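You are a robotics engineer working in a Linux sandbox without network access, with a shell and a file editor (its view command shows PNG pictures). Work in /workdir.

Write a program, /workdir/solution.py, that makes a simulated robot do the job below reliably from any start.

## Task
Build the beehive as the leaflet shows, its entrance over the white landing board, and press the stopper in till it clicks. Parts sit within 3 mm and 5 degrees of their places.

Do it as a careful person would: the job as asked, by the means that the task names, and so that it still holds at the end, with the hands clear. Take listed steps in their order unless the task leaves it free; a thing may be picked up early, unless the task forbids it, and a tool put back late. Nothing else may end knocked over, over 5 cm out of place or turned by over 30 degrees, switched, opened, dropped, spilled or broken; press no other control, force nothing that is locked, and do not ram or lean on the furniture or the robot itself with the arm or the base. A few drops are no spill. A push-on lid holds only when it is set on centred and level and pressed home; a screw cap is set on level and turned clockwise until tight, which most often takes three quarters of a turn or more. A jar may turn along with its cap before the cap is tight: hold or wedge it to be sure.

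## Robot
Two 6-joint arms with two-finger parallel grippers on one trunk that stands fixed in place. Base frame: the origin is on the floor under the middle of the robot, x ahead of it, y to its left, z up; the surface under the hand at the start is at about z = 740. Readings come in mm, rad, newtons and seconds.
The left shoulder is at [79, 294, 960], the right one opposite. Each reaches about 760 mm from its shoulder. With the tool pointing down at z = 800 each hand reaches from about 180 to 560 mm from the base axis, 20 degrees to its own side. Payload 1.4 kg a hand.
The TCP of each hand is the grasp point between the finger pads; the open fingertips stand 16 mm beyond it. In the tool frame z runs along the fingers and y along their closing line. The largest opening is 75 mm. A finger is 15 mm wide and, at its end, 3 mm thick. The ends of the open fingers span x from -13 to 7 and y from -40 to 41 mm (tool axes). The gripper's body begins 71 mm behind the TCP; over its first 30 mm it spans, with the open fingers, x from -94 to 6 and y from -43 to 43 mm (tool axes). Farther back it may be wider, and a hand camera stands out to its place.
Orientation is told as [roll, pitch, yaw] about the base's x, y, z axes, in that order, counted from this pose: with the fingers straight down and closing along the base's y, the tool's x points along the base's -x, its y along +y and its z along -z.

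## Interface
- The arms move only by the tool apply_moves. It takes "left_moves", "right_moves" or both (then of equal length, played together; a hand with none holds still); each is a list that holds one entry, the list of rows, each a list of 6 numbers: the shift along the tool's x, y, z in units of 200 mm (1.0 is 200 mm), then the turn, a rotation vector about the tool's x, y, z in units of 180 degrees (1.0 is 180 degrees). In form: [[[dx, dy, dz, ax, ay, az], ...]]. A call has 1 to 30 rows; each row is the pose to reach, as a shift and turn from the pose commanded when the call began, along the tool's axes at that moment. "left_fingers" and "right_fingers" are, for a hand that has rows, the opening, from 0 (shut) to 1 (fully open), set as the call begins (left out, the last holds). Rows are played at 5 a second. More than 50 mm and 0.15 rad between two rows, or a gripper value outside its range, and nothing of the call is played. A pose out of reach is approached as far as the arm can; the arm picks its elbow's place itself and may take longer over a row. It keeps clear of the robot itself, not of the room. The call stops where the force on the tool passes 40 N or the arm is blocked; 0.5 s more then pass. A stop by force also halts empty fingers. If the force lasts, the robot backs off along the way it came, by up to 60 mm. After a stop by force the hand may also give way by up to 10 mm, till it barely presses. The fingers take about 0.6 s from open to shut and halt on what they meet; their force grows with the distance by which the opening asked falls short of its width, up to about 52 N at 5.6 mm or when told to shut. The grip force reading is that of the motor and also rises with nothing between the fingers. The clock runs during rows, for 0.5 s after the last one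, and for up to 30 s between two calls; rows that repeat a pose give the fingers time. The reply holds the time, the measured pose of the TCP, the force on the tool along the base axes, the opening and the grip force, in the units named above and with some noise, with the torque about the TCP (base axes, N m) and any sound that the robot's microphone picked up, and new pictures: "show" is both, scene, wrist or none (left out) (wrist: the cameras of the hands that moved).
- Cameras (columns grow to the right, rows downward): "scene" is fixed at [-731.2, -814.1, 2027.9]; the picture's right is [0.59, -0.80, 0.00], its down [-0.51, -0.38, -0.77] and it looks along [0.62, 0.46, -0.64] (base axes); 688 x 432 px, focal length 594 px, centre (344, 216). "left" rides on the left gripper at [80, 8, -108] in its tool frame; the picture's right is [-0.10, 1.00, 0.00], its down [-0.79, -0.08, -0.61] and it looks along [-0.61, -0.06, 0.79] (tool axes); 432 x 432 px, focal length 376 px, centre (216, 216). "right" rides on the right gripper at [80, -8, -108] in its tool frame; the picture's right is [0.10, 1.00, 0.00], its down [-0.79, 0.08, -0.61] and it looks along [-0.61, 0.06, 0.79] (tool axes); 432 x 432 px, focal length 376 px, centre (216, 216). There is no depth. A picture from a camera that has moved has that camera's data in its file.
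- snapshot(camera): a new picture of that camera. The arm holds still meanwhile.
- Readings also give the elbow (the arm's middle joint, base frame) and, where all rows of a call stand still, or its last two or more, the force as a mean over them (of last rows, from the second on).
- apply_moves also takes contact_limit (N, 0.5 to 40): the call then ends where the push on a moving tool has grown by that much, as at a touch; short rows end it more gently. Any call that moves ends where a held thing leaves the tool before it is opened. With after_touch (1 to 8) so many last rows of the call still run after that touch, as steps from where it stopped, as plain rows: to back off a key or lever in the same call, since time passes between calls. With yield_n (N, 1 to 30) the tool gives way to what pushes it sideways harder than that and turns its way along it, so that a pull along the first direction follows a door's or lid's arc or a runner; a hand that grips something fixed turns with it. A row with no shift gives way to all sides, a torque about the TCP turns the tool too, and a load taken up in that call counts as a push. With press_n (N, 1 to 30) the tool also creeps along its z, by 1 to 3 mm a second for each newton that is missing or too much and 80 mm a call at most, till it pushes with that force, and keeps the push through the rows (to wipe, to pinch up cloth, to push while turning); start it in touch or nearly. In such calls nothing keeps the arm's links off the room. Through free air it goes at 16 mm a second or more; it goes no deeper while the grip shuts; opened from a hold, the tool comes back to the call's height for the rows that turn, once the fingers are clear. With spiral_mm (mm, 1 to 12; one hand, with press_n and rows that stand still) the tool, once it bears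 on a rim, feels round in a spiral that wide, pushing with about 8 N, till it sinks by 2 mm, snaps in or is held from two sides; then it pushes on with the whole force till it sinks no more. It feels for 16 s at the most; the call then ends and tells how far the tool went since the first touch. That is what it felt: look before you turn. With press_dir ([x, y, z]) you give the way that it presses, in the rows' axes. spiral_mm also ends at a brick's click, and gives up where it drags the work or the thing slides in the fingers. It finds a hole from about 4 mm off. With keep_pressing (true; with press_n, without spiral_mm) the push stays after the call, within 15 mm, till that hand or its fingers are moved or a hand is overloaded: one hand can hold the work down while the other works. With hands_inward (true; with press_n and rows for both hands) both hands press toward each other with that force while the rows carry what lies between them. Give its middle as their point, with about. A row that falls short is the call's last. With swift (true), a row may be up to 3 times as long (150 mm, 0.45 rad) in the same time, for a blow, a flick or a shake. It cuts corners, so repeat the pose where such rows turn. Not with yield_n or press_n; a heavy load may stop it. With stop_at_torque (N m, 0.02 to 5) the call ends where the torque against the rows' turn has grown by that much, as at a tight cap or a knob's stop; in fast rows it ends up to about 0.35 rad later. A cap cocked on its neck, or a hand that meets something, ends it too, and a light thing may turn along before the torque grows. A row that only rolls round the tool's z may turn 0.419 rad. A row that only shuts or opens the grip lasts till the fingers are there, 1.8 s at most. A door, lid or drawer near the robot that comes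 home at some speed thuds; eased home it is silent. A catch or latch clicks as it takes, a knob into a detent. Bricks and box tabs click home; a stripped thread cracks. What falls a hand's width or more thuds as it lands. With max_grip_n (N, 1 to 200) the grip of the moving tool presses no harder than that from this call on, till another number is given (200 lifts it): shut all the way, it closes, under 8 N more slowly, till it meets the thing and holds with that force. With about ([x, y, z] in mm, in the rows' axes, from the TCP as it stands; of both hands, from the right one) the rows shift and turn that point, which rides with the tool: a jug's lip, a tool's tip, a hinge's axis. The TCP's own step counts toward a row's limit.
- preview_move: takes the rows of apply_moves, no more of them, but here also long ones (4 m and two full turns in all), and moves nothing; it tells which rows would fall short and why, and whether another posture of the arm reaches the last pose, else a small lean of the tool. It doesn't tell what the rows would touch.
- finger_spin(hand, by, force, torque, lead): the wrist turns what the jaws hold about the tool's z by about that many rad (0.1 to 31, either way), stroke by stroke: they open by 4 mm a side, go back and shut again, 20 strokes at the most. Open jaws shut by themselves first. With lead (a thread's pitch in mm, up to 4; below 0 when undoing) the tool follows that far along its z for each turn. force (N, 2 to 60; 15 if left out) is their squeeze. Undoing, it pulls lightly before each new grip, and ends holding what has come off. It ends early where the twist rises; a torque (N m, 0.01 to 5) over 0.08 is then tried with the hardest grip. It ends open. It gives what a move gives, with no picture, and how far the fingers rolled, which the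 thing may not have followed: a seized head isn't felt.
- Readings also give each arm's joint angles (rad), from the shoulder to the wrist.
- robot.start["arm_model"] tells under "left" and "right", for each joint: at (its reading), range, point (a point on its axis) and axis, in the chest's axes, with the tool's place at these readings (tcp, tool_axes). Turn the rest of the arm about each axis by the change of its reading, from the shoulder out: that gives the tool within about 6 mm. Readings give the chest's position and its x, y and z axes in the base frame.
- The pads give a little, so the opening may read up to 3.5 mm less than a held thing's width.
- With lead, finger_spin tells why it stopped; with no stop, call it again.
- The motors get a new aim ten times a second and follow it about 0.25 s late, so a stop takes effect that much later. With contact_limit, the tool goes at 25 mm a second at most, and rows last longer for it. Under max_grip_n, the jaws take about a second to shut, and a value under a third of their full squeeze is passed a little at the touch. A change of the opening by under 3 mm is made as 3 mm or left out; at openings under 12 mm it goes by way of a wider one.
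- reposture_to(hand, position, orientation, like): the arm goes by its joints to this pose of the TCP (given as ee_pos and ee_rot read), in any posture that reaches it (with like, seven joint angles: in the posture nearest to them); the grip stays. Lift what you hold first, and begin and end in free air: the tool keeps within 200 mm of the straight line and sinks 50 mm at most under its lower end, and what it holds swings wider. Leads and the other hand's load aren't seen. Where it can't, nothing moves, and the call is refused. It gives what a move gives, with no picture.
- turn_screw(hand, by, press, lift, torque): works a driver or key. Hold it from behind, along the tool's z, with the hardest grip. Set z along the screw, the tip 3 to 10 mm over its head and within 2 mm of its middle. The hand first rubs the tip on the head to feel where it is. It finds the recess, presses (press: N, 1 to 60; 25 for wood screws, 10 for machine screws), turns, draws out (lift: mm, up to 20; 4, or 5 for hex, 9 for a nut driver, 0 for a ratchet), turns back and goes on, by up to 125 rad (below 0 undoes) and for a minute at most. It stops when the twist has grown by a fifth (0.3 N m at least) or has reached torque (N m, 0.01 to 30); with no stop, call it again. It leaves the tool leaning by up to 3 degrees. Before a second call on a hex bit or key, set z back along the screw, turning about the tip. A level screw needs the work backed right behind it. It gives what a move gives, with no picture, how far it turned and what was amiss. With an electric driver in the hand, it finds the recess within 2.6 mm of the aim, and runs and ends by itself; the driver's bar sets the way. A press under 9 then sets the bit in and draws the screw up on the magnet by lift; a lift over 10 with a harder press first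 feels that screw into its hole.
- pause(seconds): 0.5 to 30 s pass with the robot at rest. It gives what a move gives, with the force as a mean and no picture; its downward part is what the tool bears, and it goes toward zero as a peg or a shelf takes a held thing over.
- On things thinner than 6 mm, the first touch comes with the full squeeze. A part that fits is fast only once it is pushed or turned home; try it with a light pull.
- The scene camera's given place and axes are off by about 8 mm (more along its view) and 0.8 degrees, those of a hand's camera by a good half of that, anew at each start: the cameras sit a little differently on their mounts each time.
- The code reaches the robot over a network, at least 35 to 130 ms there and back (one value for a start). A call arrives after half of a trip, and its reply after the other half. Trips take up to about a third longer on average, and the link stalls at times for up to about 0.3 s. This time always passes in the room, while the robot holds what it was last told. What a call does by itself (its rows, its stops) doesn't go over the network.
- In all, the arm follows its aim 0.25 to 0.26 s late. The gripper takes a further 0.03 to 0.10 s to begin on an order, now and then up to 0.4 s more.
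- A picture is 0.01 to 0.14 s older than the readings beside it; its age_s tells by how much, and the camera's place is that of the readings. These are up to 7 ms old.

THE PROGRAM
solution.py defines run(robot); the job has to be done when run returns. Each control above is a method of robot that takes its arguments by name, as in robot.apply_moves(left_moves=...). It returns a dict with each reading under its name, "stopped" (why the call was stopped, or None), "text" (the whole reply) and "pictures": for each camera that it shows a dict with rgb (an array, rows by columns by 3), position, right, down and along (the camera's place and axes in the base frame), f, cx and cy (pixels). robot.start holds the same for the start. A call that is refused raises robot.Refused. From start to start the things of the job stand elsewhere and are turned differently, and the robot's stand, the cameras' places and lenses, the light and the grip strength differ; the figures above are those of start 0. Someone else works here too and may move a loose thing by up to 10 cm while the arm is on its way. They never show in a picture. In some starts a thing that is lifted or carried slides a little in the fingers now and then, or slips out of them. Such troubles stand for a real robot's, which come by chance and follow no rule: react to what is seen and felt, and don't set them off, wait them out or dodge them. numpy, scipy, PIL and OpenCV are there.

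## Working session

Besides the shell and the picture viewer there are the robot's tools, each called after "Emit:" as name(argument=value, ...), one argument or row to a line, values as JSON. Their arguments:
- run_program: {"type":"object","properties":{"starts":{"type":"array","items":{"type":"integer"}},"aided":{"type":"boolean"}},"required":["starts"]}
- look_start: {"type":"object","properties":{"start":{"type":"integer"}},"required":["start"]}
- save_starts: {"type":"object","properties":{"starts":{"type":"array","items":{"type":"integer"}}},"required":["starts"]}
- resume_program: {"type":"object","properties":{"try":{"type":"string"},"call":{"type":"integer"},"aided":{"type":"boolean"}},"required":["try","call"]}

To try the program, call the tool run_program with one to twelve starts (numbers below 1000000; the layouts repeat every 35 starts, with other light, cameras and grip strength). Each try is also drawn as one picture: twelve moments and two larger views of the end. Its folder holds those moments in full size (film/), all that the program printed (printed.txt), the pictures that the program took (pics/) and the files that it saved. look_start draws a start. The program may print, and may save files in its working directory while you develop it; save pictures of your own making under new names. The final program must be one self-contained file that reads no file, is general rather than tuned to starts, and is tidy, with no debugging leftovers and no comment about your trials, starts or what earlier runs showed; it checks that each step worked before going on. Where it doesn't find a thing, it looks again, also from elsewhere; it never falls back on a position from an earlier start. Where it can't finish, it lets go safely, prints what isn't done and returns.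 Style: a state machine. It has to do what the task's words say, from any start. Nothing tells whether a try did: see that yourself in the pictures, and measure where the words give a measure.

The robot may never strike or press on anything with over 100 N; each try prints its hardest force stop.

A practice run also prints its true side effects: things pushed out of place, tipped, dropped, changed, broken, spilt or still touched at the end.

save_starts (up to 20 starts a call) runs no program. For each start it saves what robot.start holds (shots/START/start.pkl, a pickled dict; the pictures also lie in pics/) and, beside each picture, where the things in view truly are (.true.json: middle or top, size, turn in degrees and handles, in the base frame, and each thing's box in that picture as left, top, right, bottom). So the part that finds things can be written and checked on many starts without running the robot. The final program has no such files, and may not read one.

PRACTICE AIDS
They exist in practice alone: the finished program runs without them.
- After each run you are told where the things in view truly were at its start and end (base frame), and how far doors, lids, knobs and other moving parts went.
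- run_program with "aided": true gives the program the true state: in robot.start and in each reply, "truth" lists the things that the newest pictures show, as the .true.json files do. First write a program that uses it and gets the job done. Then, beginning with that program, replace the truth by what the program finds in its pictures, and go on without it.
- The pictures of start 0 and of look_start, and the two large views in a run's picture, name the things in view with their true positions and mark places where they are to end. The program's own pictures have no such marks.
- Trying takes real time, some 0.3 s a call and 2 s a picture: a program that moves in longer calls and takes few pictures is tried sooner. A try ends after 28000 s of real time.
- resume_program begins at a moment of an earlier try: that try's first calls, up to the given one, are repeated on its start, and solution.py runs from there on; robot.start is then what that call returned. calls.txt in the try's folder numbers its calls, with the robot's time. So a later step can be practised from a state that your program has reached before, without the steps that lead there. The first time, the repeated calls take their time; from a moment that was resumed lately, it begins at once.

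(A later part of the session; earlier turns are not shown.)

View /workdir/pics/m.png

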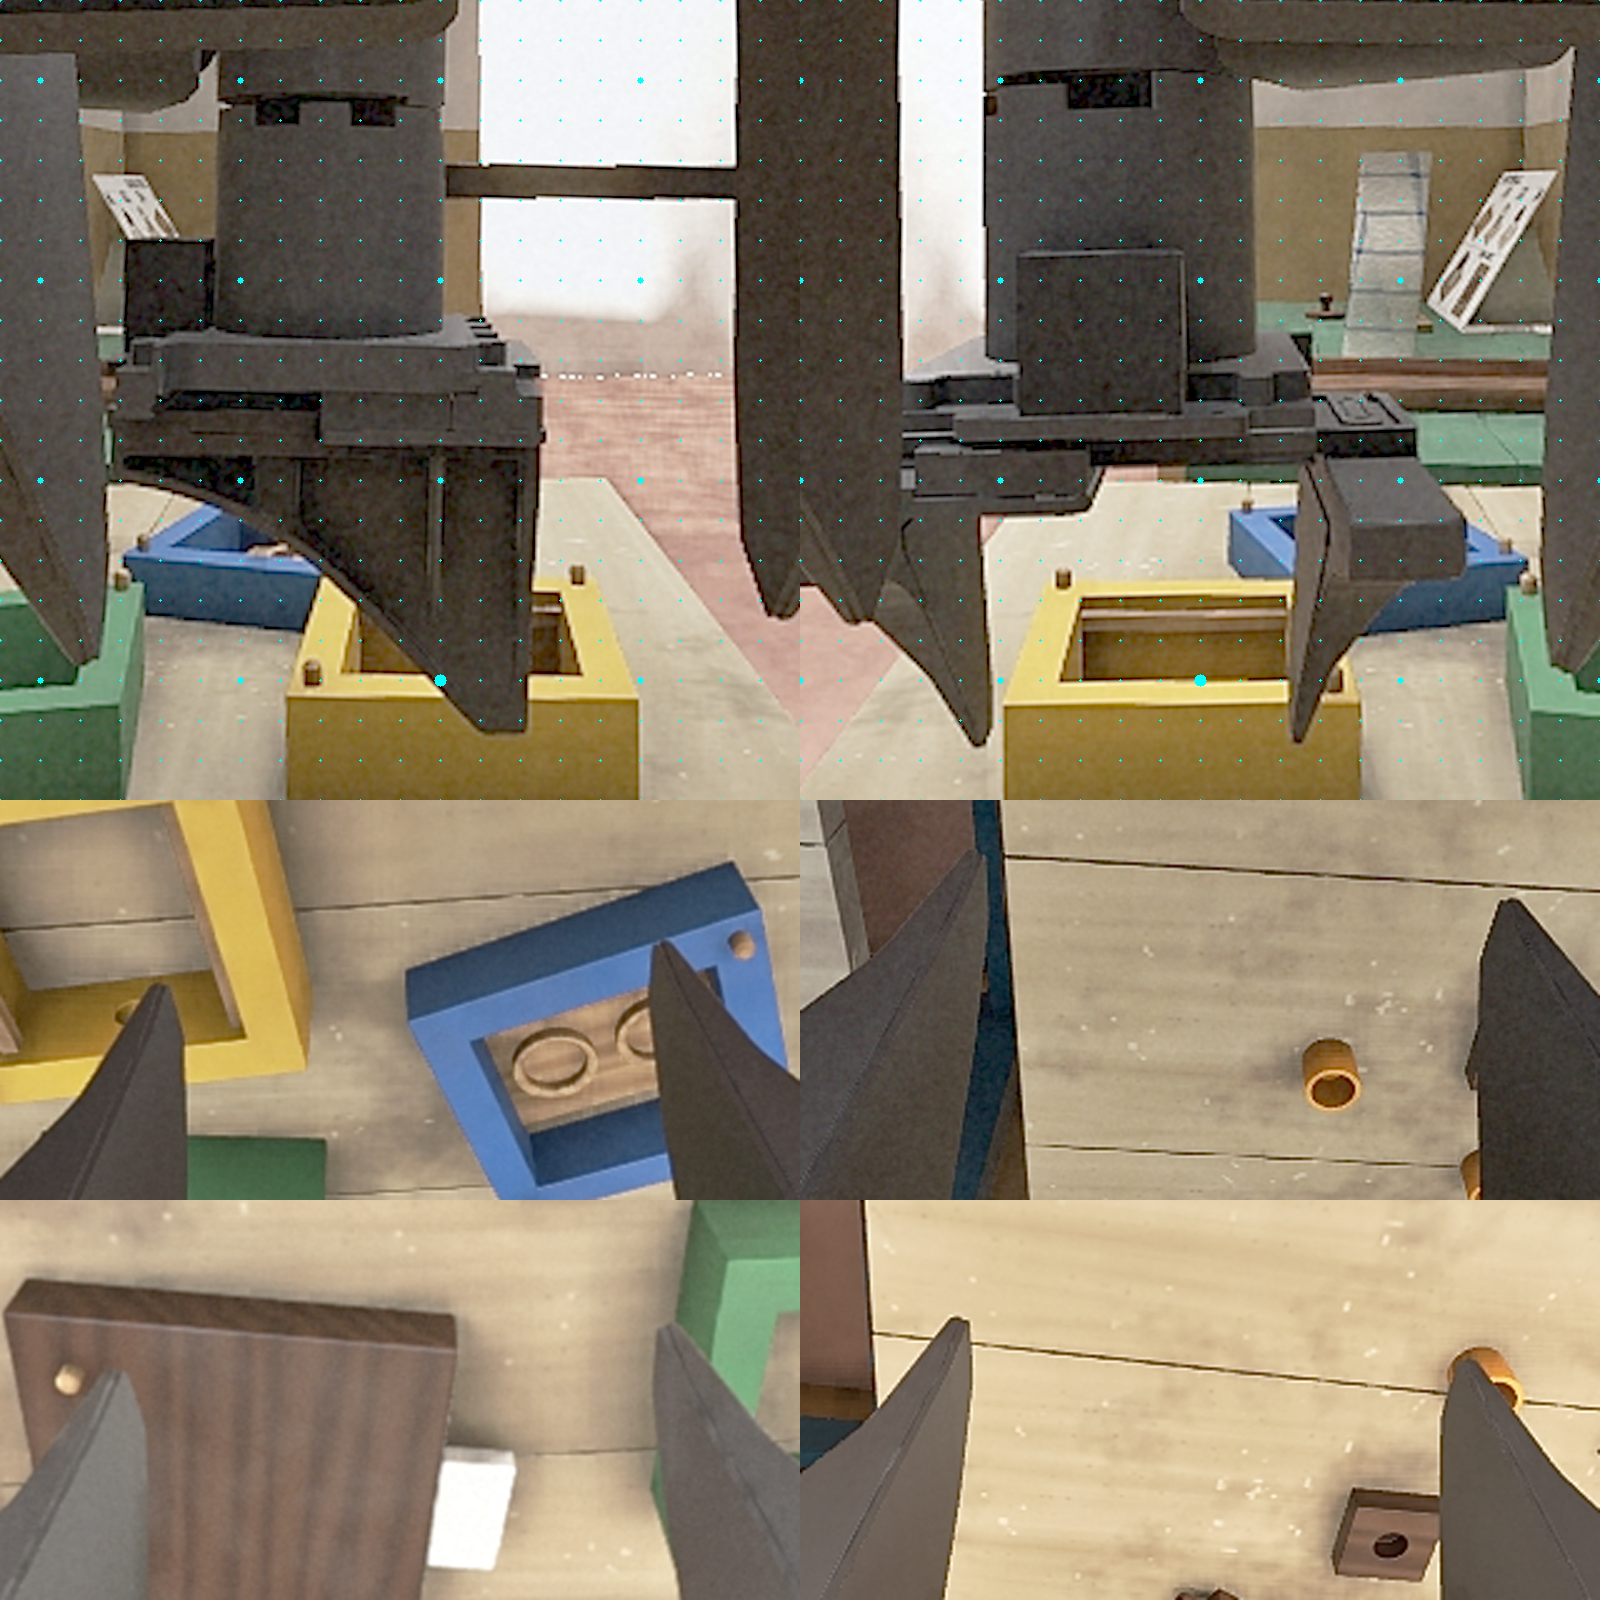

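```bash
cd /workdir; ls; ls dev runs; cat dev/kin.py; cat dev/base.py
```

```text
dev
pics
runs
shots
solution.py
start0
tools_sum.py
dev:
__pycache__
base.py
e1.py
g1.pkl
g1.py
g2.py
g3.py
g4.py
g5.py
g6.py
k0.py
kin.py
mont.py
vis0.py

runs:
002_start1
004_start0
005_start9
006_start9
007_start9
008_start9
import numpy as np
from scipy.spatial.transform import Rotation as Rot
R0=np.diag([-1.,1.,-1.])
def rx(a): c,s=np.cos(a),np.sin(a);return np.array([[1,0,0],[0,c,-s],[0,s,c]])
def ry(a): c,s=np.cos(a),np.sin(a);return np.array([[c,0,s],[0,1,0],[-s,0,c]])
def rz(a): c,s=np.cos(a),np.sin(a);return np.array([[c,-s,0],[s,c,0],[0,0,1]])
def T(R=None,p=None):
    M=np.eye(4)
    if R is not None: M[:3,:3]=R
    if p is not None: M[:3,3]=p
    return M
def ori(rpy): return Rot.from_euler('xyz',rpy).as_matrix()@R0
def rpy(R): return Rot.from_matrix(R@R0).as_euler('xyz')
BASE={'left':np.array([60.,300,960]),'right':np.array([60.,-300,960])}
UP=264.;FORE=np.hypot(245,60);FA=np.arctan2(60,245)
# own joint convention: q0 yaw(+z), q1,q2,q3 pitches(+y), q4 about +x, q5 about +z; all zero at the L-shaped posture
LO={'left':np.array([-3.019,-1.536,-1.536,-3.107,-1.536,-2.059]),'right':np.array([-2.583,-1.536,-1.536,-3.107,-1.536,-2.059])}
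HI={'left':np.array([2.583,2.059,1.483,-0.035,1.536,2.059]),'right':np.array([3.019,2.059,1.483,-0.035,1.536,2.059])}
def from_reading(side,j):
    s=1 if side=='right' else -1
    return np.array([s*j[0],j[1],j[3]-np.pi/2,j[4]-np.pi/2,-s*(j[5]-np.pi/2),-s*j[6]])
def fk(side,q):
    R=rz(q[0]);p=BASE[side]+R@[20,0,0]
    R=R@ry(q[1]);p=p+R@[0,0,264]
    R=R@ry(q[2]);p=p+R@[245,0,60]
    R=R@ry(q[3]);p=p+R@[0,0,-74]
    R=R@rx(q[4])@rz(q[5]);p=p+R@[-44,0,-166.3]
    return T(R@R0,p)
def ik(side,M):
    R=M[:3,:3]@R0;W=M[:3,3]-R@[-44,0,-166.3]-BASE[side]
    q0=np.arctan2(W[1],W[0]);L=rz(-q0)@R
    q4=np.arcsin(-L[1,2]);s=np.arctan2(L[0,2],L[2,2]);q5=np.arctan2(L[1,0],L[1,1])
    u=np.hypot(W[0],W[1])-20+74*np.sin(s);w=W[2]+74*np.cos(s)
    d=np.hypot(u,w)
    if d>UP+FORE: return None
    q1=np.arctan2(u,w)-np.arccos((UP**2+d*d-FORE**2)/(2*UP*d))
    e=np.arccos((d*d-UP**2-FORE**2)/(2*UP*FORE))
    q2=e-np.pi/2+FA
    return np.array([q0,q1,q2,s-q1-q2,q4,q5])
def ok(side,M,m=0.05):
    q=ik(side,M)
    return q is not None and (q>LO[side]+m).all() and (q<HI[side]-m).all() and q[2]>-1.0
if __name__=='__main__':
    import pickle
    np.set_printoptions(precision=3,suppress=True,linewidth=150)
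    for s in (0,1,9):
        d=pickle.load(open(f'shots/{s}/start.pkl','rb'))
        for side in('left','right'):
            q=from_reading(side,d[side+'_joint angles']);M=fk(side,q)
            print(q,M[:3,3]-d[side+'_ee_pos'],rpy(M[:3,:3])-d[side+'_ee_rot'],ik(side,M)-q)
            p=d['pictures'][side];Mt=T(ori(d[side+'_ee_rot']),d[side+'_ee_pos'])
            C=T(np.c_[p['right'],p['down'],p['along']],p['position']);print((np.linalg.inv(Mt)@C)[:3].T.ravel())
    for tilt in (0,15,30,45):
      for z in (755,810,860,910,950,1000,1050):
        o=[]
        for roll in (0,90,110):
            rs=[r for r in range(0,800,5) if ok('left',T(ry(-np.radians(tilt))@rz(np.radians(roll))@R0,[60+r,300,z]))]
            o.append((rs[0],rs[-1]) if rs else None)
        print(tilt,z,o)
import sys; sys.path.insert(0,'/workdir/dev')
import numpy as np, json, pickle, os, time
from kin import *
np.set_printoptions(precision=2,suppress=True,linewidth=170)
LOG=[]
TRUTH={}
def note(r):
    got={}
    for t in r.get('truth') or []: got.setdefault(t['name'],[]).append(t)
    TRUTH.update(got)
def tru(n,i=0): t=TRUTH[n][i]; return np.array(t['centre']),np.radians(t['yaw'])
def dump(): pickle.dump(LOG,open('log.pkl','wb'))
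class Arm:
    def __init__(s,robot,side):
        s.r=robot;s.side=side;s.last=robot.start;note(robot.start)
        s.p=np.array(robot.start[side+'_ee_pos'],float);s.R=ori([0,0,0])
    def meas(s):
        return np.array(s.last[s.side+'_ee_pos']),ori(s.last[s.side+'_ee_rot'])
    def sync(s): s.p,s.R=s.meas()
    def go(s,p,R=None,step=40,hold=0,tag='',joint=False,**kw):
        R=s.R if R is None else R
        p=np.array(p,float)
        if joint:
            qa=ik(s.side,T(s.R,s.p));qb=ik(s.side,T(R,p))
            n=max(1,int(np.ceil(max(np.abs(qb-qa).sum()/0.14,np.linalg.norm(p-s.p)/30))))
            path=[fk(s.side,qa+(qb-qa)*(i+1)/n) for i in range(n)]
        else:
            rv=Rot.from_matrix(s.R.T@R).as_rotvec()
            n=max(1,int(np.ceil(max(np.linalg.norm(p-s.p)/step,np.linalg.norm(rv)/0.13))))
            path=[T(s.R@Rot.from_rotvec(rv*(i+1)/n).as_matrix(),s.p+(p-s.p)*(i+1)/n) for i in range(n)]
        path+=[path[-1]]*hold
        while path:
            m=30 if not joint else 18
            part,path=path[:m],path[m:]
            rows=[list(s.R.T@(M[:3,3]-s.p)/200)+list(Rot.from_matrix(s.R.T@M[:3,:3]).as_rotvec()/np.pi) for M in part]
            k=dict(kw)
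            if path: k.pop('show',None)
            if 'fingers' in k: k[s.side+'_fingers']=k.pop('fingers')
            s.last=s.r.apply_moves(**{s.side+'_moves':[rows]},**k)
            s.p=part[-1][:3,3];s.R=part[-1][:3,:3]
            note(s.last)
            LOG.append(dict(side=s.side,tag=tag,cmd=T(s.R,s.p),r=s.last,truth=dict(TRUTH)))
            if s.last['stopped']: break
        mp,mR=s.meas()
        print(len(LOG),tag,s.side,'cmd',s.p.round(1),np.degrees(rpy(s.R)).round(1),'err',(mp-s.p).round(1),np.degrees(Rot.from_matrix(mR@s.R.T).as_rotvec()).round(2),'F',s.last[s.side+'_ft_force'],'w',s.last[s.side+'_grip_width'],'stop',s.last['stopped'],'t',s.last['clock'])
        return s.last
def view(side,P,yaw,tilt,d,row=110):
    "tool pose whose camera sees P at distance d in picture row"
    R=rz(yaw)@ry(-tilt)@R0
    a=np.radians(37.6)+np.arctan((row-216)/376)
    ray=np.array([-np.sin(a),0,np.cos(a)])
    return T(R,np.array(P)-R@(np.array([80,0,-108])+ray*d))
def frames(side,q):
    F=[];R=rz(q[0]);F.append((BASE[side],np.array([0,0,1.])));p=BASE[side]+R@[20,0,0];F.append((p,R[:,1]))
    R=R@ry(q[1]);p=p+R@[0,0,264];F.append((p,R[:,1]));R=R@ry(q[2]);p=p+R@[245,0,60];F.append((p,R[:,1]))
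    R=R@ry(q[3]);p=p+R@[0,0,-74];F.append((p,R[:,0]));R=R@rx(q[4]);F.append((p,R[:,2]));return F
def fuse(side,r):
    q=from_reading(side,r[side+'_joint angles']);M=fk(side,q);F=frames(side,q)
    J=np.array([np.cross(a,M[:3,3]-p) for p,a in F]).T
    return q+np.linalg.solve(J.T@J/0.1**2+np.eye(6)/0.0005**2,J.T@(r[side+'_ee_pos']-M[:3,3])/0.1**2)
def play(s,qs,**k):
    path=[fk(s.side,q) for q in qs]
    rows=[list(s.R.T@(M[:3,3]-s.p)/200)+list(Rot.from_matrix(s.R.T@M[:3,:3]).as_rotvec()/np.pi) for M in path]
    s.last=s.r.apply_moves(**{s.side+'_moves':[rows]},**k);s.p=path[-1][:3,3];s.R=path[-1][:3,:3];return fuse(s.side,s.last)
```

```bash
cd /workdir; cat dev/vis0.py; cat dev/g3.py; cat dev/mont.py; cat tools_sum.py
```

```text
import numpy as np, cv2
from scipy.spatial.transform import Rotation as Rot
from kin import *
inv=np.linalg.inv
def xf(M,P): return P@M[:3,:3].T+M[:3,3]
def se3(v): return T(Rot.from_rotvec(v[3:]).as_matrix(),v[:3])
def log3(M): return np.r_[M[:3,3],Rot.from_matrix(M[:3,:3]).as_rotvec()]
AX=np.eye(3)
class Shape:
    def __init__(s): s.boxes=[];s.cyls=[];s.P=[];s.D=[];s.id=[];s.n=0
    def add(s,P,D): s.P.append(P);s.D.append(D);s.id.append(np.full(len(P),s.n));s.n+=1
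    def line(s,a,b,n=None):
        a,b=np.array(a,float),np.array(b,float);L=np.linalg.norm(b-a);n=n or 14
        t=(np.arange(n)+1)/(n+1);s.add(a+t[:,None]*(b-a),np.tile((b-a)/L,(n,1)))
    def circle(s,c,r,ax=2,n=24):
        t=np.arange(n)*2*np.pi/n;u,v=AX[(ax+1)%3],AX[(ax+2)%3]
        s.add(np.array(c)+r*(np.outer(np.cos(t),u)+np.outer(np.sin(t),v)),np.outer(-np.sin(t),u)+np.outer(np.cos(t),v))
    def wire(s,lo,hi,n=(16,16,6)):
        for k in range(3):
            i,j=(k+1)%3,(k+2)%3
            for u in(lo[i],hi[i]):
                for v in(lo[j],hi[j]):
                    a=np.zeros(3);a[i]=u;a[j]=v;b=a.copy();a[k]=lo[k];b[k]=hi[k];s.line(a,b,n[k])
    def block(s,lo,hi,n=(16,16,6)): s.boxes.append((lo,hi));s.wire(lo,hi,n)
    def frame(s,o,i,h):
        s.wire((-o,-o,0),(o,o,h),(22,22,8));s.wire((-i,-i,0),(i,i,h),(16,16,6))
        s.boxes+=[((-o,-o,0),(-i,o,h)),((i,-o,0),(o,o,h)),((-o,-o,0),(o,-i,h)),((-o,i,0),(o,o,h))]
    def rod(s,c,r,h,ax=2,n=4): s.cyls.append((np.array(c,float),r,h,ax,n))
    def done(s):
        s.P,s.D,s.id=np.vstack(s.P),np.vstack(s.D),np.concatenate(s.id);s.boxes=np.array(s.boxes,float).reshape(-1,2,3);return s
    def samples(s,eye):
        P,D,I=[s.P],[s.D],[s.id]
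        for k,(c,r,h,ax,n) in enumerate(s.cyls):
            a=AX[ax];e=eye-c;e=e-a*(e@a);d=np.linalg.norm(e);cs=min(r/max(d,1e-6),1);e=e/max(d,1e-6)
            for sg in(-1,1):
                o=r*(cs*e+sg*np.sqrt(1-cs*cs)*np.cross(a,e))
                P.append(c+o+np.outer((np.arange(n)+1)/(n+1)*h,a));D.append(np.tile(a,(n,1)));I.append(np.full(n,s.n+k))
        return np.vstack(P),np.vstack(D),np.concatenate(I)
    def hides(s,eye,P,eps=0.25):
        d=P-eye;out=np.zeros(len(P),bool);d=np.where(np.abs(d)<1e-9,1e-9,d)
        for lo,hi in s.boxes:
            a,b=(lo+eps-eye)/d,(hi-eps-eye)/d
            t0,t1=np.minimum(a,b).max(1),np.maximum(a,b).min(1);out|=(t0<t1)&(t0<1)&(t1>0)
        for c,r,h,ax,_ in s.cyls:
            k=[i for i in range(3) if i!=ax];e=(eye-c)[k];A=(d[:,k]**2).sum(1);B=d[:,k]@e;disc=B*B-A*(e@e-(r-eps)**2)
            sq=np.sqrt(np.maximum(disc,0));a,b=(c[ax]+eps-eye[ax])/d[:,ax],(c[ax]+h-eps-eye[ax])/d[:,ax]
            t0=np.maximum((-B-sq)/A,np.minimum(a,b));t1=np.minimum((-B+sq)/A,np.maximum(a,b));out|=(disc>0)&(t0<t1)&(t0<1)&(t1>0)
        return out
DIM=dict(o=70,i=50,hy=50,hg=50,hb=36,pa=60,pr=4,ph=10,fo=84,fh=28,bw=27,bl=30,bz0=14,bz1=24,ly=50,lx=42,lz0=36,lz1=44,hz=25,hr=8,
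  sy=38,sz=6,rx=20,ro=18,ri=15,rz=11,Ro=76,Rh=20,Rx0=38,Rx1=54,Ry=62,Rr=8,do=49,dh=4,dw=7,dl=35,dx=26,dr=15,
  sh=13,sd=20,sr=7.5,sl=19,cr=14,ci=11,ch=27,tr=13,th=26,t0=12,ts=8,Ho=24,Hh=16,Hr=8.5,Rt=36,dt=24)
DIM.update(f0=82,f1=82,bl=32,fh=26,hy=48,hg=48,hb=34,ph=12,rx=24,ro=19,ri=16,rz=10,sz=5,sy=36,dw=6,dl=32,dt=24,dh=4,Rh=18,Rx0=39,Rx1=53,Ry=60,lz0=33,lz1=40,hz=24,bz0=14,bz1=22)
DIM.update(f0=84,f1=84,bl=30,bw=30,fh=28,hy=50,hg=50,hb=36,ph=10,rx=24,ro=19,ri=15,rz=11,sz=5,sy=38,dw=7,dl=32,dt=24,dh=5,Rh=18,Rx0=38,Rx1=54,Ry=60,lz0=34,lz1=42,lx=43,hz=25,bz0=14,bz1=24,dr=14,sl=19)
def shapes(d):
    S={}
    def pegs(s,z):
        for g in(-1,1): s.rod((g*d['pa'],g*d['pa'],z),d['pr'],d['ph']-3,n=3)
    s=S['hive floor']=Shape();s.block((-d['fo'],-d['f0'],0),(d['fo'],d['f1'],d['fh']),(24,24,6));pegs(s,d['fh'])
    s.block((-d['bw'],-d['f0']-d['bl'],d['bz0']),(d['bw'],-d['f0'],d['bz1']),(10,6,2))
    for n,h in(('yellow nest box','hy'),('green brood box','hg'),('blue honey box','hb')):
        s=S[n]=Shape();s.frame(d['o'],d['i'],d[h]);pegs(s,d[h])
    s=S['yellow nest box']
    for g in(-1,1):
        x=sorted((g*d['lx'],g*d['i']));s.block((x[0],-d['ly'],d['lz0']),(x[1],d['ly'],d['lz1']),(1,12,1))
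    for y in(-d['o'],-d['i']): s.circle((0,y,d['hz']),d['hr'],1,16)
    s=S['blue honey box'];s.block((-d['i'],-d['sy'],0),(d['i'],d['sy'],d['sz']),(12,10,1))
    for g in(-1,1):
        for r in('ro','ri'): s.circle((g*d['rx'],0,d['rz']),d[r])
    s=S['red hive roof']=Shape();s.block((-d['Ro'],-d['Ro'],0),(d['Ro'],d['Ro'],d['Rh']),(24,24,4));s.circle((0,0,d['Rh']),d['Rr'],n=16)
    for g in(-1,1):
        x=sorted((g*d['Rx0'],g*d['Rx1']));s.block((x[0],-d['Ry'],d['Rh']),(x[1],d['Ry'],d['Rt']),(3,16,3))
    s=S['brood divider']=Shape();s.block((-d['do'],-d['do'],0),(d['do'],d['do'],d['dh']),(16,16,1));s.block((-d['dw'],-d['dl'],d['dh']),(d['dw'],d['dl'],d['dt']),(3,10,3))
    for g in(-1,1): s.circle((g*d['dx'],0,d['dh']),d['dr'])
    s=S['entrance spout']=Shape();s.block((-d['sh'],-d['sd'],0),(d['sh'],0,2*d['sh']),(7,6,7));s.rod((0,0,d['sh']),d['sr'],d['sl']-2,1,6);s.circle((0,d['sl']-2,d['sh']),d['sr'],1,12)
    s=S['feeder cup']=Shape();s.rod((0,0,0),d['cr'],d['ch'],n=7)
    s.circle((0,0,d['ch']),d['cr'],n=32);s.circle((0,0,d['ch']),d['ci'],n=32);s.circle((0,0,0),d['cr'],n=32)
    s=S['vent stopper']=Shape();s.rod((0,0,d['t0']),d['tr'],d['th']-d['t0'],n=5);s.rod((0,0,0),d['ts'],d['t0'],n=3)
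    s.circle((0,0,d['th']),d['tr'],n=32);s.circle((0,0,d['t0']),d['tr'],n=32)
    s=S['stopper holder']=Shape();s.block((-d['Ho'],-d['Ho'],0),(d['Ho'],d['Ho'],d['Hh']),(10,10,4));s.circle((0,0,d['Hh']),d['Hr'],n=16)
    return {k:v.done() for k,v in S.items()}
def truepose(t):
    off={'hive floor':15,'entrance spout':0.5}.get(t['name'],0);R=rz(np.radians(t['yaw']))
    return T(R,np.r_[t['centre'][:2],t['foot_top_z'][0]]+R@[0,off,0])
class Pic:
    def __init__(s,p):
        s.rgb=p['rgb'];s.lens=np.zeros(5);s.f=p['f'];s.c=np.array([p['cx'],p['cy']])-0.5
        s.M=T(Rot.from_matrix(np.c_[p['right'],p['down'],p['along']]).as_matrix(),p['position'])
        s.lg=cv2.GaussianBlur(s.rgb.astype(np.float32),(0,0),0.7)+12
        b=cv2.GaussianBlur(s.rgb.astype(np.float32),(0,0),1.5);mx=b.max(2);mn=b.min(2)
        g=((mx<110)&(b[...,0]-b[...,2]<0.22*mx+4)&(mx-mn<0.3*mx+4)).astype(np.uint8);g[:140]=0
        g=cv2.morphologyEx(g,cv2.MORPH_OPEN,np.ones((3,3)));n,l=cv2.connectedComponents(g);k=np.unique(l[-3:]);g=np.isin(l,k[k>0])
        s.block=cv2.dilate(g.astype(np.uint8),np.ones((9,9)))>0
    def proj(s,Q):
        u=Q[:,:2]/Q[:,2:];r=np.minimum((u*u).sum(1),1.0)[:,None];L=s.lens
        return u*(1+L[0]+L[1]*r+L[4]*r*r)*s.f+s.c+L[2:4]*100
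def visible(pic,sh,X,others=()):
    eye=inv(X)[:3,3];P,D,I=sh.samples(eye);v=~sh.hides(eye,P);Q=xf(X,P)
    for o,Y in others: Yi=inv(Y);v&=~o.hides(Yi[:3,3],xf(Yi,Q),-1.0)
    v&=Q[:,2]>20;uv=pic.proj(np.where(v[:,None],Q,1));h,w=pic.block.shape
    v&=(uv>3).all(1)&(uv[:,0]<w-4)&(uv[:,1]<h-4);k=np.where(v)[0];k=k[~pic.block[uv[k,1].round().astype(int),uv[k,0].round().astype(int)]]
    return k,P[k],D[k],I[k]
def edges(pic,X,P,D,reach,sig):
    Q=xf(X,P);uv=pic.proj(Q);t=pic.proj(Q+0.1*D@X[:3,:3].T)-uv;t/=np.linalg.norm(t,axis=1)[:,None]+1e-12;n=np.c_[-t[:,1],t[:,0]]
    st=0.5;o=np.arange(-reach-1.5,reach+1.6,st)
    prof=0
    for k in(-1.5,0,1.5):
        g=(uv+k*t)[:,None]+o[None,:,None]*n[:,None];prof=prof+cv2.remap(pic.lg,g.astype(np.float32),None,cv2.INTER_LINEAR,borderMode=cv2.BORDER_REPLICATE)/3
    G0=prof[:,4:]-prof[:,:-4];lev=(prof[:,4:]+prof[:,:-4])/2;G=G0/lev;m=G.mean(2,keepdims=True);G=np.sqrt(m[...,0]**2+4*((G-m)**2).sum(2));o=o[2:-2]
    c=G[:,1:-1];pk=(c>=G[:,:-2])&(c>G[:,2:]);sc=pk*c/(c+0.15)*np.exp(-0.5*(o[1:-1]/sig)**2)
    j=sc.argmax(1)+1;r=np.arange(len(P));strength=G[r,j]
    u=G0[r,j]/lev[r,j];u=(u.mean(1,keepdims=True)/3+4*(u-u.mean(1,keepdims=True)))/lev[r,j];G=(G0*u[:,None]).sum(2)
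    for _ in range(2): j=np.clip(j+np.argmax([G[r,j-1],G[r,j],G[r,j+1]],0)-1,1,G.shape[1]-2)
    a,b,c=G[r,j-1],G[r,j],G[r,j+1]
    off=o[j]+st*np.clip(0.5*(a-c)/np.minimum(a-2*b+c,-1e-9),-1,1)
    w=np.clip((strength-0.03)/0.15,0,1)*(sc.max(1)>0)
    return uv+off[:,None]*n,n,w,off
def jac(pic,X,P,n):
    Q=xf(X,P);z=Q[:,2];g=np.c_[n/z[:,None],-(n*Q[:,:2]).sum(1)/z**2]*pic.f;g=g@X[:3,:3]
    return np.c_[g,np.cross(P,g)]
def fit(pic,sh,X,prior,others=(),sigs=(8,6,4,3,2,1.5,1.2,1.0)):
    X0=X.copy();Pi=np.diag(1/np.array(prior)**2)
    for sig in sigs:
        k,P,D,I=visible(pic,sh,X,others)
        if len(k)<8: return X,0,None
        tgt,n,w,off=edges(pic,X,P,D,np.ceil(2.5*sig),sig)
        for it in range(3):
            r=((tgt-pic.proj(xf(X,P)))*n).sum(1);J=jac(pic,X,P,n);s=max(sig*0.5,0.5);W=w/(1+(r/s)**2)**2/s**2
            H=J.T@(J*W[:,None])+Pi;X=X@se3(np.linalg.solve(H,J.T@(W*r)-Pi@log3(inv(X0)@X)))
    return X,float((w*np.exp(-0.5*(r/0.7)**2)).mean()),dict(k=k,tgt=tgt,n=n,w=w,r=r,I=I,H=H,P=P)
def shift_search(pic,sh,X,rad=45):
    k,P,D,I=visible(pic,sh,X)
    if len(k)<8: return X
    Q=xf(X,P);uv=pic.proj(Q);t=pic.proj(Q+0.1*D@X[:3,:3].T)-uv;t/=np.linalg.norm(t,axis=1)[:,None];n=np.c_[-t[:,1],t[:,0]]
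    gx=cv2.Sobel(np.log(pic.lg),cv2.CV_32F,1,0)/4;gy=cv2.Sobel(np.log(pic.lg),cv2.CV_32F,0,1)/4;b=(np.arctan2(n[:,1],n[:,0])/np.pi*8).round().astype(int)%8;tot=0
    for a in range(8):
        G=gx*np.cos(a*np.pi/8)+gy*np.sin(a*np.pi/8);m=G.mean(2,keepdims=True);G=np.sqrt(m[...,0]**2+4*((G-m)**2).sum(2));G=G/(G+0.25)*~pic.block
        G=np.pad(cv2.GaussianBlur(G,(0,0),2),rad+1)
        for u,v in uv[b==a].round().astype(int): tot=tot+G[v+1:v+2*rad+2,u+1:u+2*rad+2]
    v,u=np.unravel_index(tot.argmax(),tot.shape);c=uv.mean(0)-pic.c
    a=np.r_[c,pic.f];b=np.r_[c+[u-rad,v-rad],pic.f];rv=np.cross(a,b)/np.linalg.norm(a)/np.linalg.norm(b)
    return se3(np.r_[0,0,0,rv])@X
def draw(pic,items,z=2):
    im=cv2.resize(pic.rgb,None,fx=z,fy=z,interpolation=cv2.INTER_CUBIC)
    for sh,X in items:
        k,P,D,I=visible(pic,sh,X)
        for u in pic.proj(xf(X,P)): cv2.circle(im,tuple(((u+0.5)*z*16-8).round().astype(int)),14,(0,255,255),-1,cv2.LINE_AA,4)
    return im
import sys;sys.path.insert(0,'/workdir/dev')
from vis0 import *;from mont import *
from scipy.optimize import least_squares
np.set_printoptions(precision=2,suppress=True,linewidth=170)
d,LENS,V=pickle.load(open('/workdir/dev/g1.pkl','rb'));S=shapes(d);PP={i:(e,p) for i,e,p in pics('005_start9')}
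def frames(side,q):
    F=[];R=rz(q[0]);F.append((BASE[side],AX[2]));p=BASE[side]+R@[20,0,0];F.append((p,R[:,1]));C=[]
    R=R@ry(q[1]);C.append((p+R@[0,0,132],1.5));p=p+R@[0,0,264];F.append((p,R[:,1]))
    R=R@ry(q[2]);C.append((p+R@[125,0,55],1.0));p=p+R@[245,0,60];F.append((p,R[:,1]))
    R=R@ry(q[3]);C.append((p+R@[0,0,-55],0.45));p=p+R@[0,0,-74];F.append((p,R[:,0]))
    R=R@rx(q[4]);C.append((p,0.4));F.append((p,R[:,2]));R=R@rz(q[5]);C.append((p+R@[-5,0,-80],0.7))
    return F,C
def grav(side,q):
    F,C=frames(side,q);t=np.zeros(6)
    for j in range(1,6): t[j]=sum(np.cross(c-F[j][0],[0,0,-9.81*m])@F[j][1] for c,m in C[j-1:])/1000
    return t
if __name__=='__main__':
 for side in('left','right'):
  D=[];names=[]
  for i,n,X in V:
    e,p=PP[i]
    if e['side']!=side: continue
    pic=Pic(p);X,q,o=fit(pic,S[n],X,[10,10,10,.1,.1,.1],sigs=(1.5,1))
    if q<0.65: continue
    t=min(e['truth'][n],key=lambda t:np.linalg.norm(truepose(t)[:3,3]-(pic.M@X)[:3,3]))
    Mt=T(ori(e['r'][side+'_ee_rot']),e['r'][side+'_ee_pos']);q=ik(side,Mt)
    if n not in names: names.append(n)
    Cv=inv(o['H'])+np.diag(np.r_[[.2]*3,[.002]*3]**2)
    D.append(dict(i=i,k=names.index(n),X=X,O=truepose(t),q=q,cam=inv(Mt)@pic.M,L=np.linalg.cholesky(inv(Cv)).T,g=grav(side,q),lag=ik(side,e['cmd'])-q))
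  for mode in([],['g'],['g','b'],['g','s'],['g','b','s'],['g','c']):
    def res(x,raw=False):
        out=[]
        for v in D:
            q=v['q']+x[:6]+x[12:18]*v['g']+x[18:24]*np.tanh(v['lag']/0.002)+x[24:30]*np.tanh(v['g']/0.05)+x[30:36]*(v['q']-D[0]['q'])
            o=x[36+3*v['k']:][:3];X=inv(fk(side,q)@v['cam']@se3(x[6:12]))@v['O']@T(rz(o[2]),[o[0],o[1],0])
            r=log3(inv(v['X'])@X);out.append(r if raw else v['L']@r)
        if raw: return np.array(out)
        pr=np.r_[[.05]*6,[4]*3,[.008]*3,[.01 if 'g' in mode else 1e-6]*6,[.01 if 'b' in mode else 1e-6]*6,[.01 if 's' in mode else 1e-6]*6,[.02 if 'c' in mode else 1e-6]*6,[.4,.4,.007]*len(names)]
        return np.r_[np.concatenate(out),x/pr]
    r=least_squares(res,np.zeros(36+3*len(names)),x_scale='jac',loss='soft_l1');x=r.x;e=res(x,True)
    print(side,mode,round(r.cost,1),'rms',e[:,:3].std(0),np.degrees(np.median(np.abs(e[:,3:]),0)*1.48));print('   off',np.degrees(x[:6]),'cam',x[6:9],np.degrees(x[9:12]),*[(k,np.degrees(x[a:a+6])) for k,a in(('g',12),('b',18),('s',24),('c',30)) if k in mode])
import pickle,sys,numpy as np,cv2
def mont(ims,cols,name,labels=None):
    h,w=ims[0].shape[:2];rows=(len(ims)+cols-1)//cols
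    o=np.zeros((rows*h,cols*w,3),np.uint8)
    for i,m in enumerate(ims):
        m=np.ascontiguousarray(m).copy()
        if labels: cv2.putText(m,str(labels[i]),(4,14),0,0.45,(0,0,0),3);cv2.putText(m,str(labels[i]),(4,14),0,0.45,(255,255,0),1)
        o[(i//cols)*h:(i//cols+1)*h,(i%cols)*w:(i%cols+1)*w]=m
    cv2.imwrite('/workdir/pics/'+name+'.png',o[...,::-1])
def pics(run):
    L=pickle.load(open(f'/workdir/runs/{run}/log.pkl','rb'))
    return [(i,e,e['r']['pictures'][e['side']]) for i,e in enumerate(L) if e['side'] in (e['r'].get('pictures') or {})]
import json,pickle,numpy as np
names=['hive floor','yellow nest box','green brood box','blue honey box','red hive roof','brood divider','entrance spout','feeder cup','vent stopper','stopper holder','leaflet']
allr={n:[] for n in names}
for s in range(40):
    th={}
    for c in ['scene','left','right']:
        for t in json.load(open(f'shots/{s}/pics/000_{c}.true.json'))['things']:
            th[(t['name'],tuple(t['centre']))]=t
    o=f'{s:2d} '
    for n in names:
        l=[t for k,t in th.items() if k[0]==n]
        for t in l:
            o+=f"{n.split()[-1][:2] if n.split()[0] not in('yellow','green','blue') else n[0].upper()}({t['centre'][0]:.0f},{t['centre'][1]:.0f},{t['yaw']:.0f}) "
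            allr[n].append(t['centre']+t['size']+[t['tilt']])
    print(o)
for n in names:
    a=np.array(allr[n]);print(n,len(a),a.min(0),a.max(0))
```

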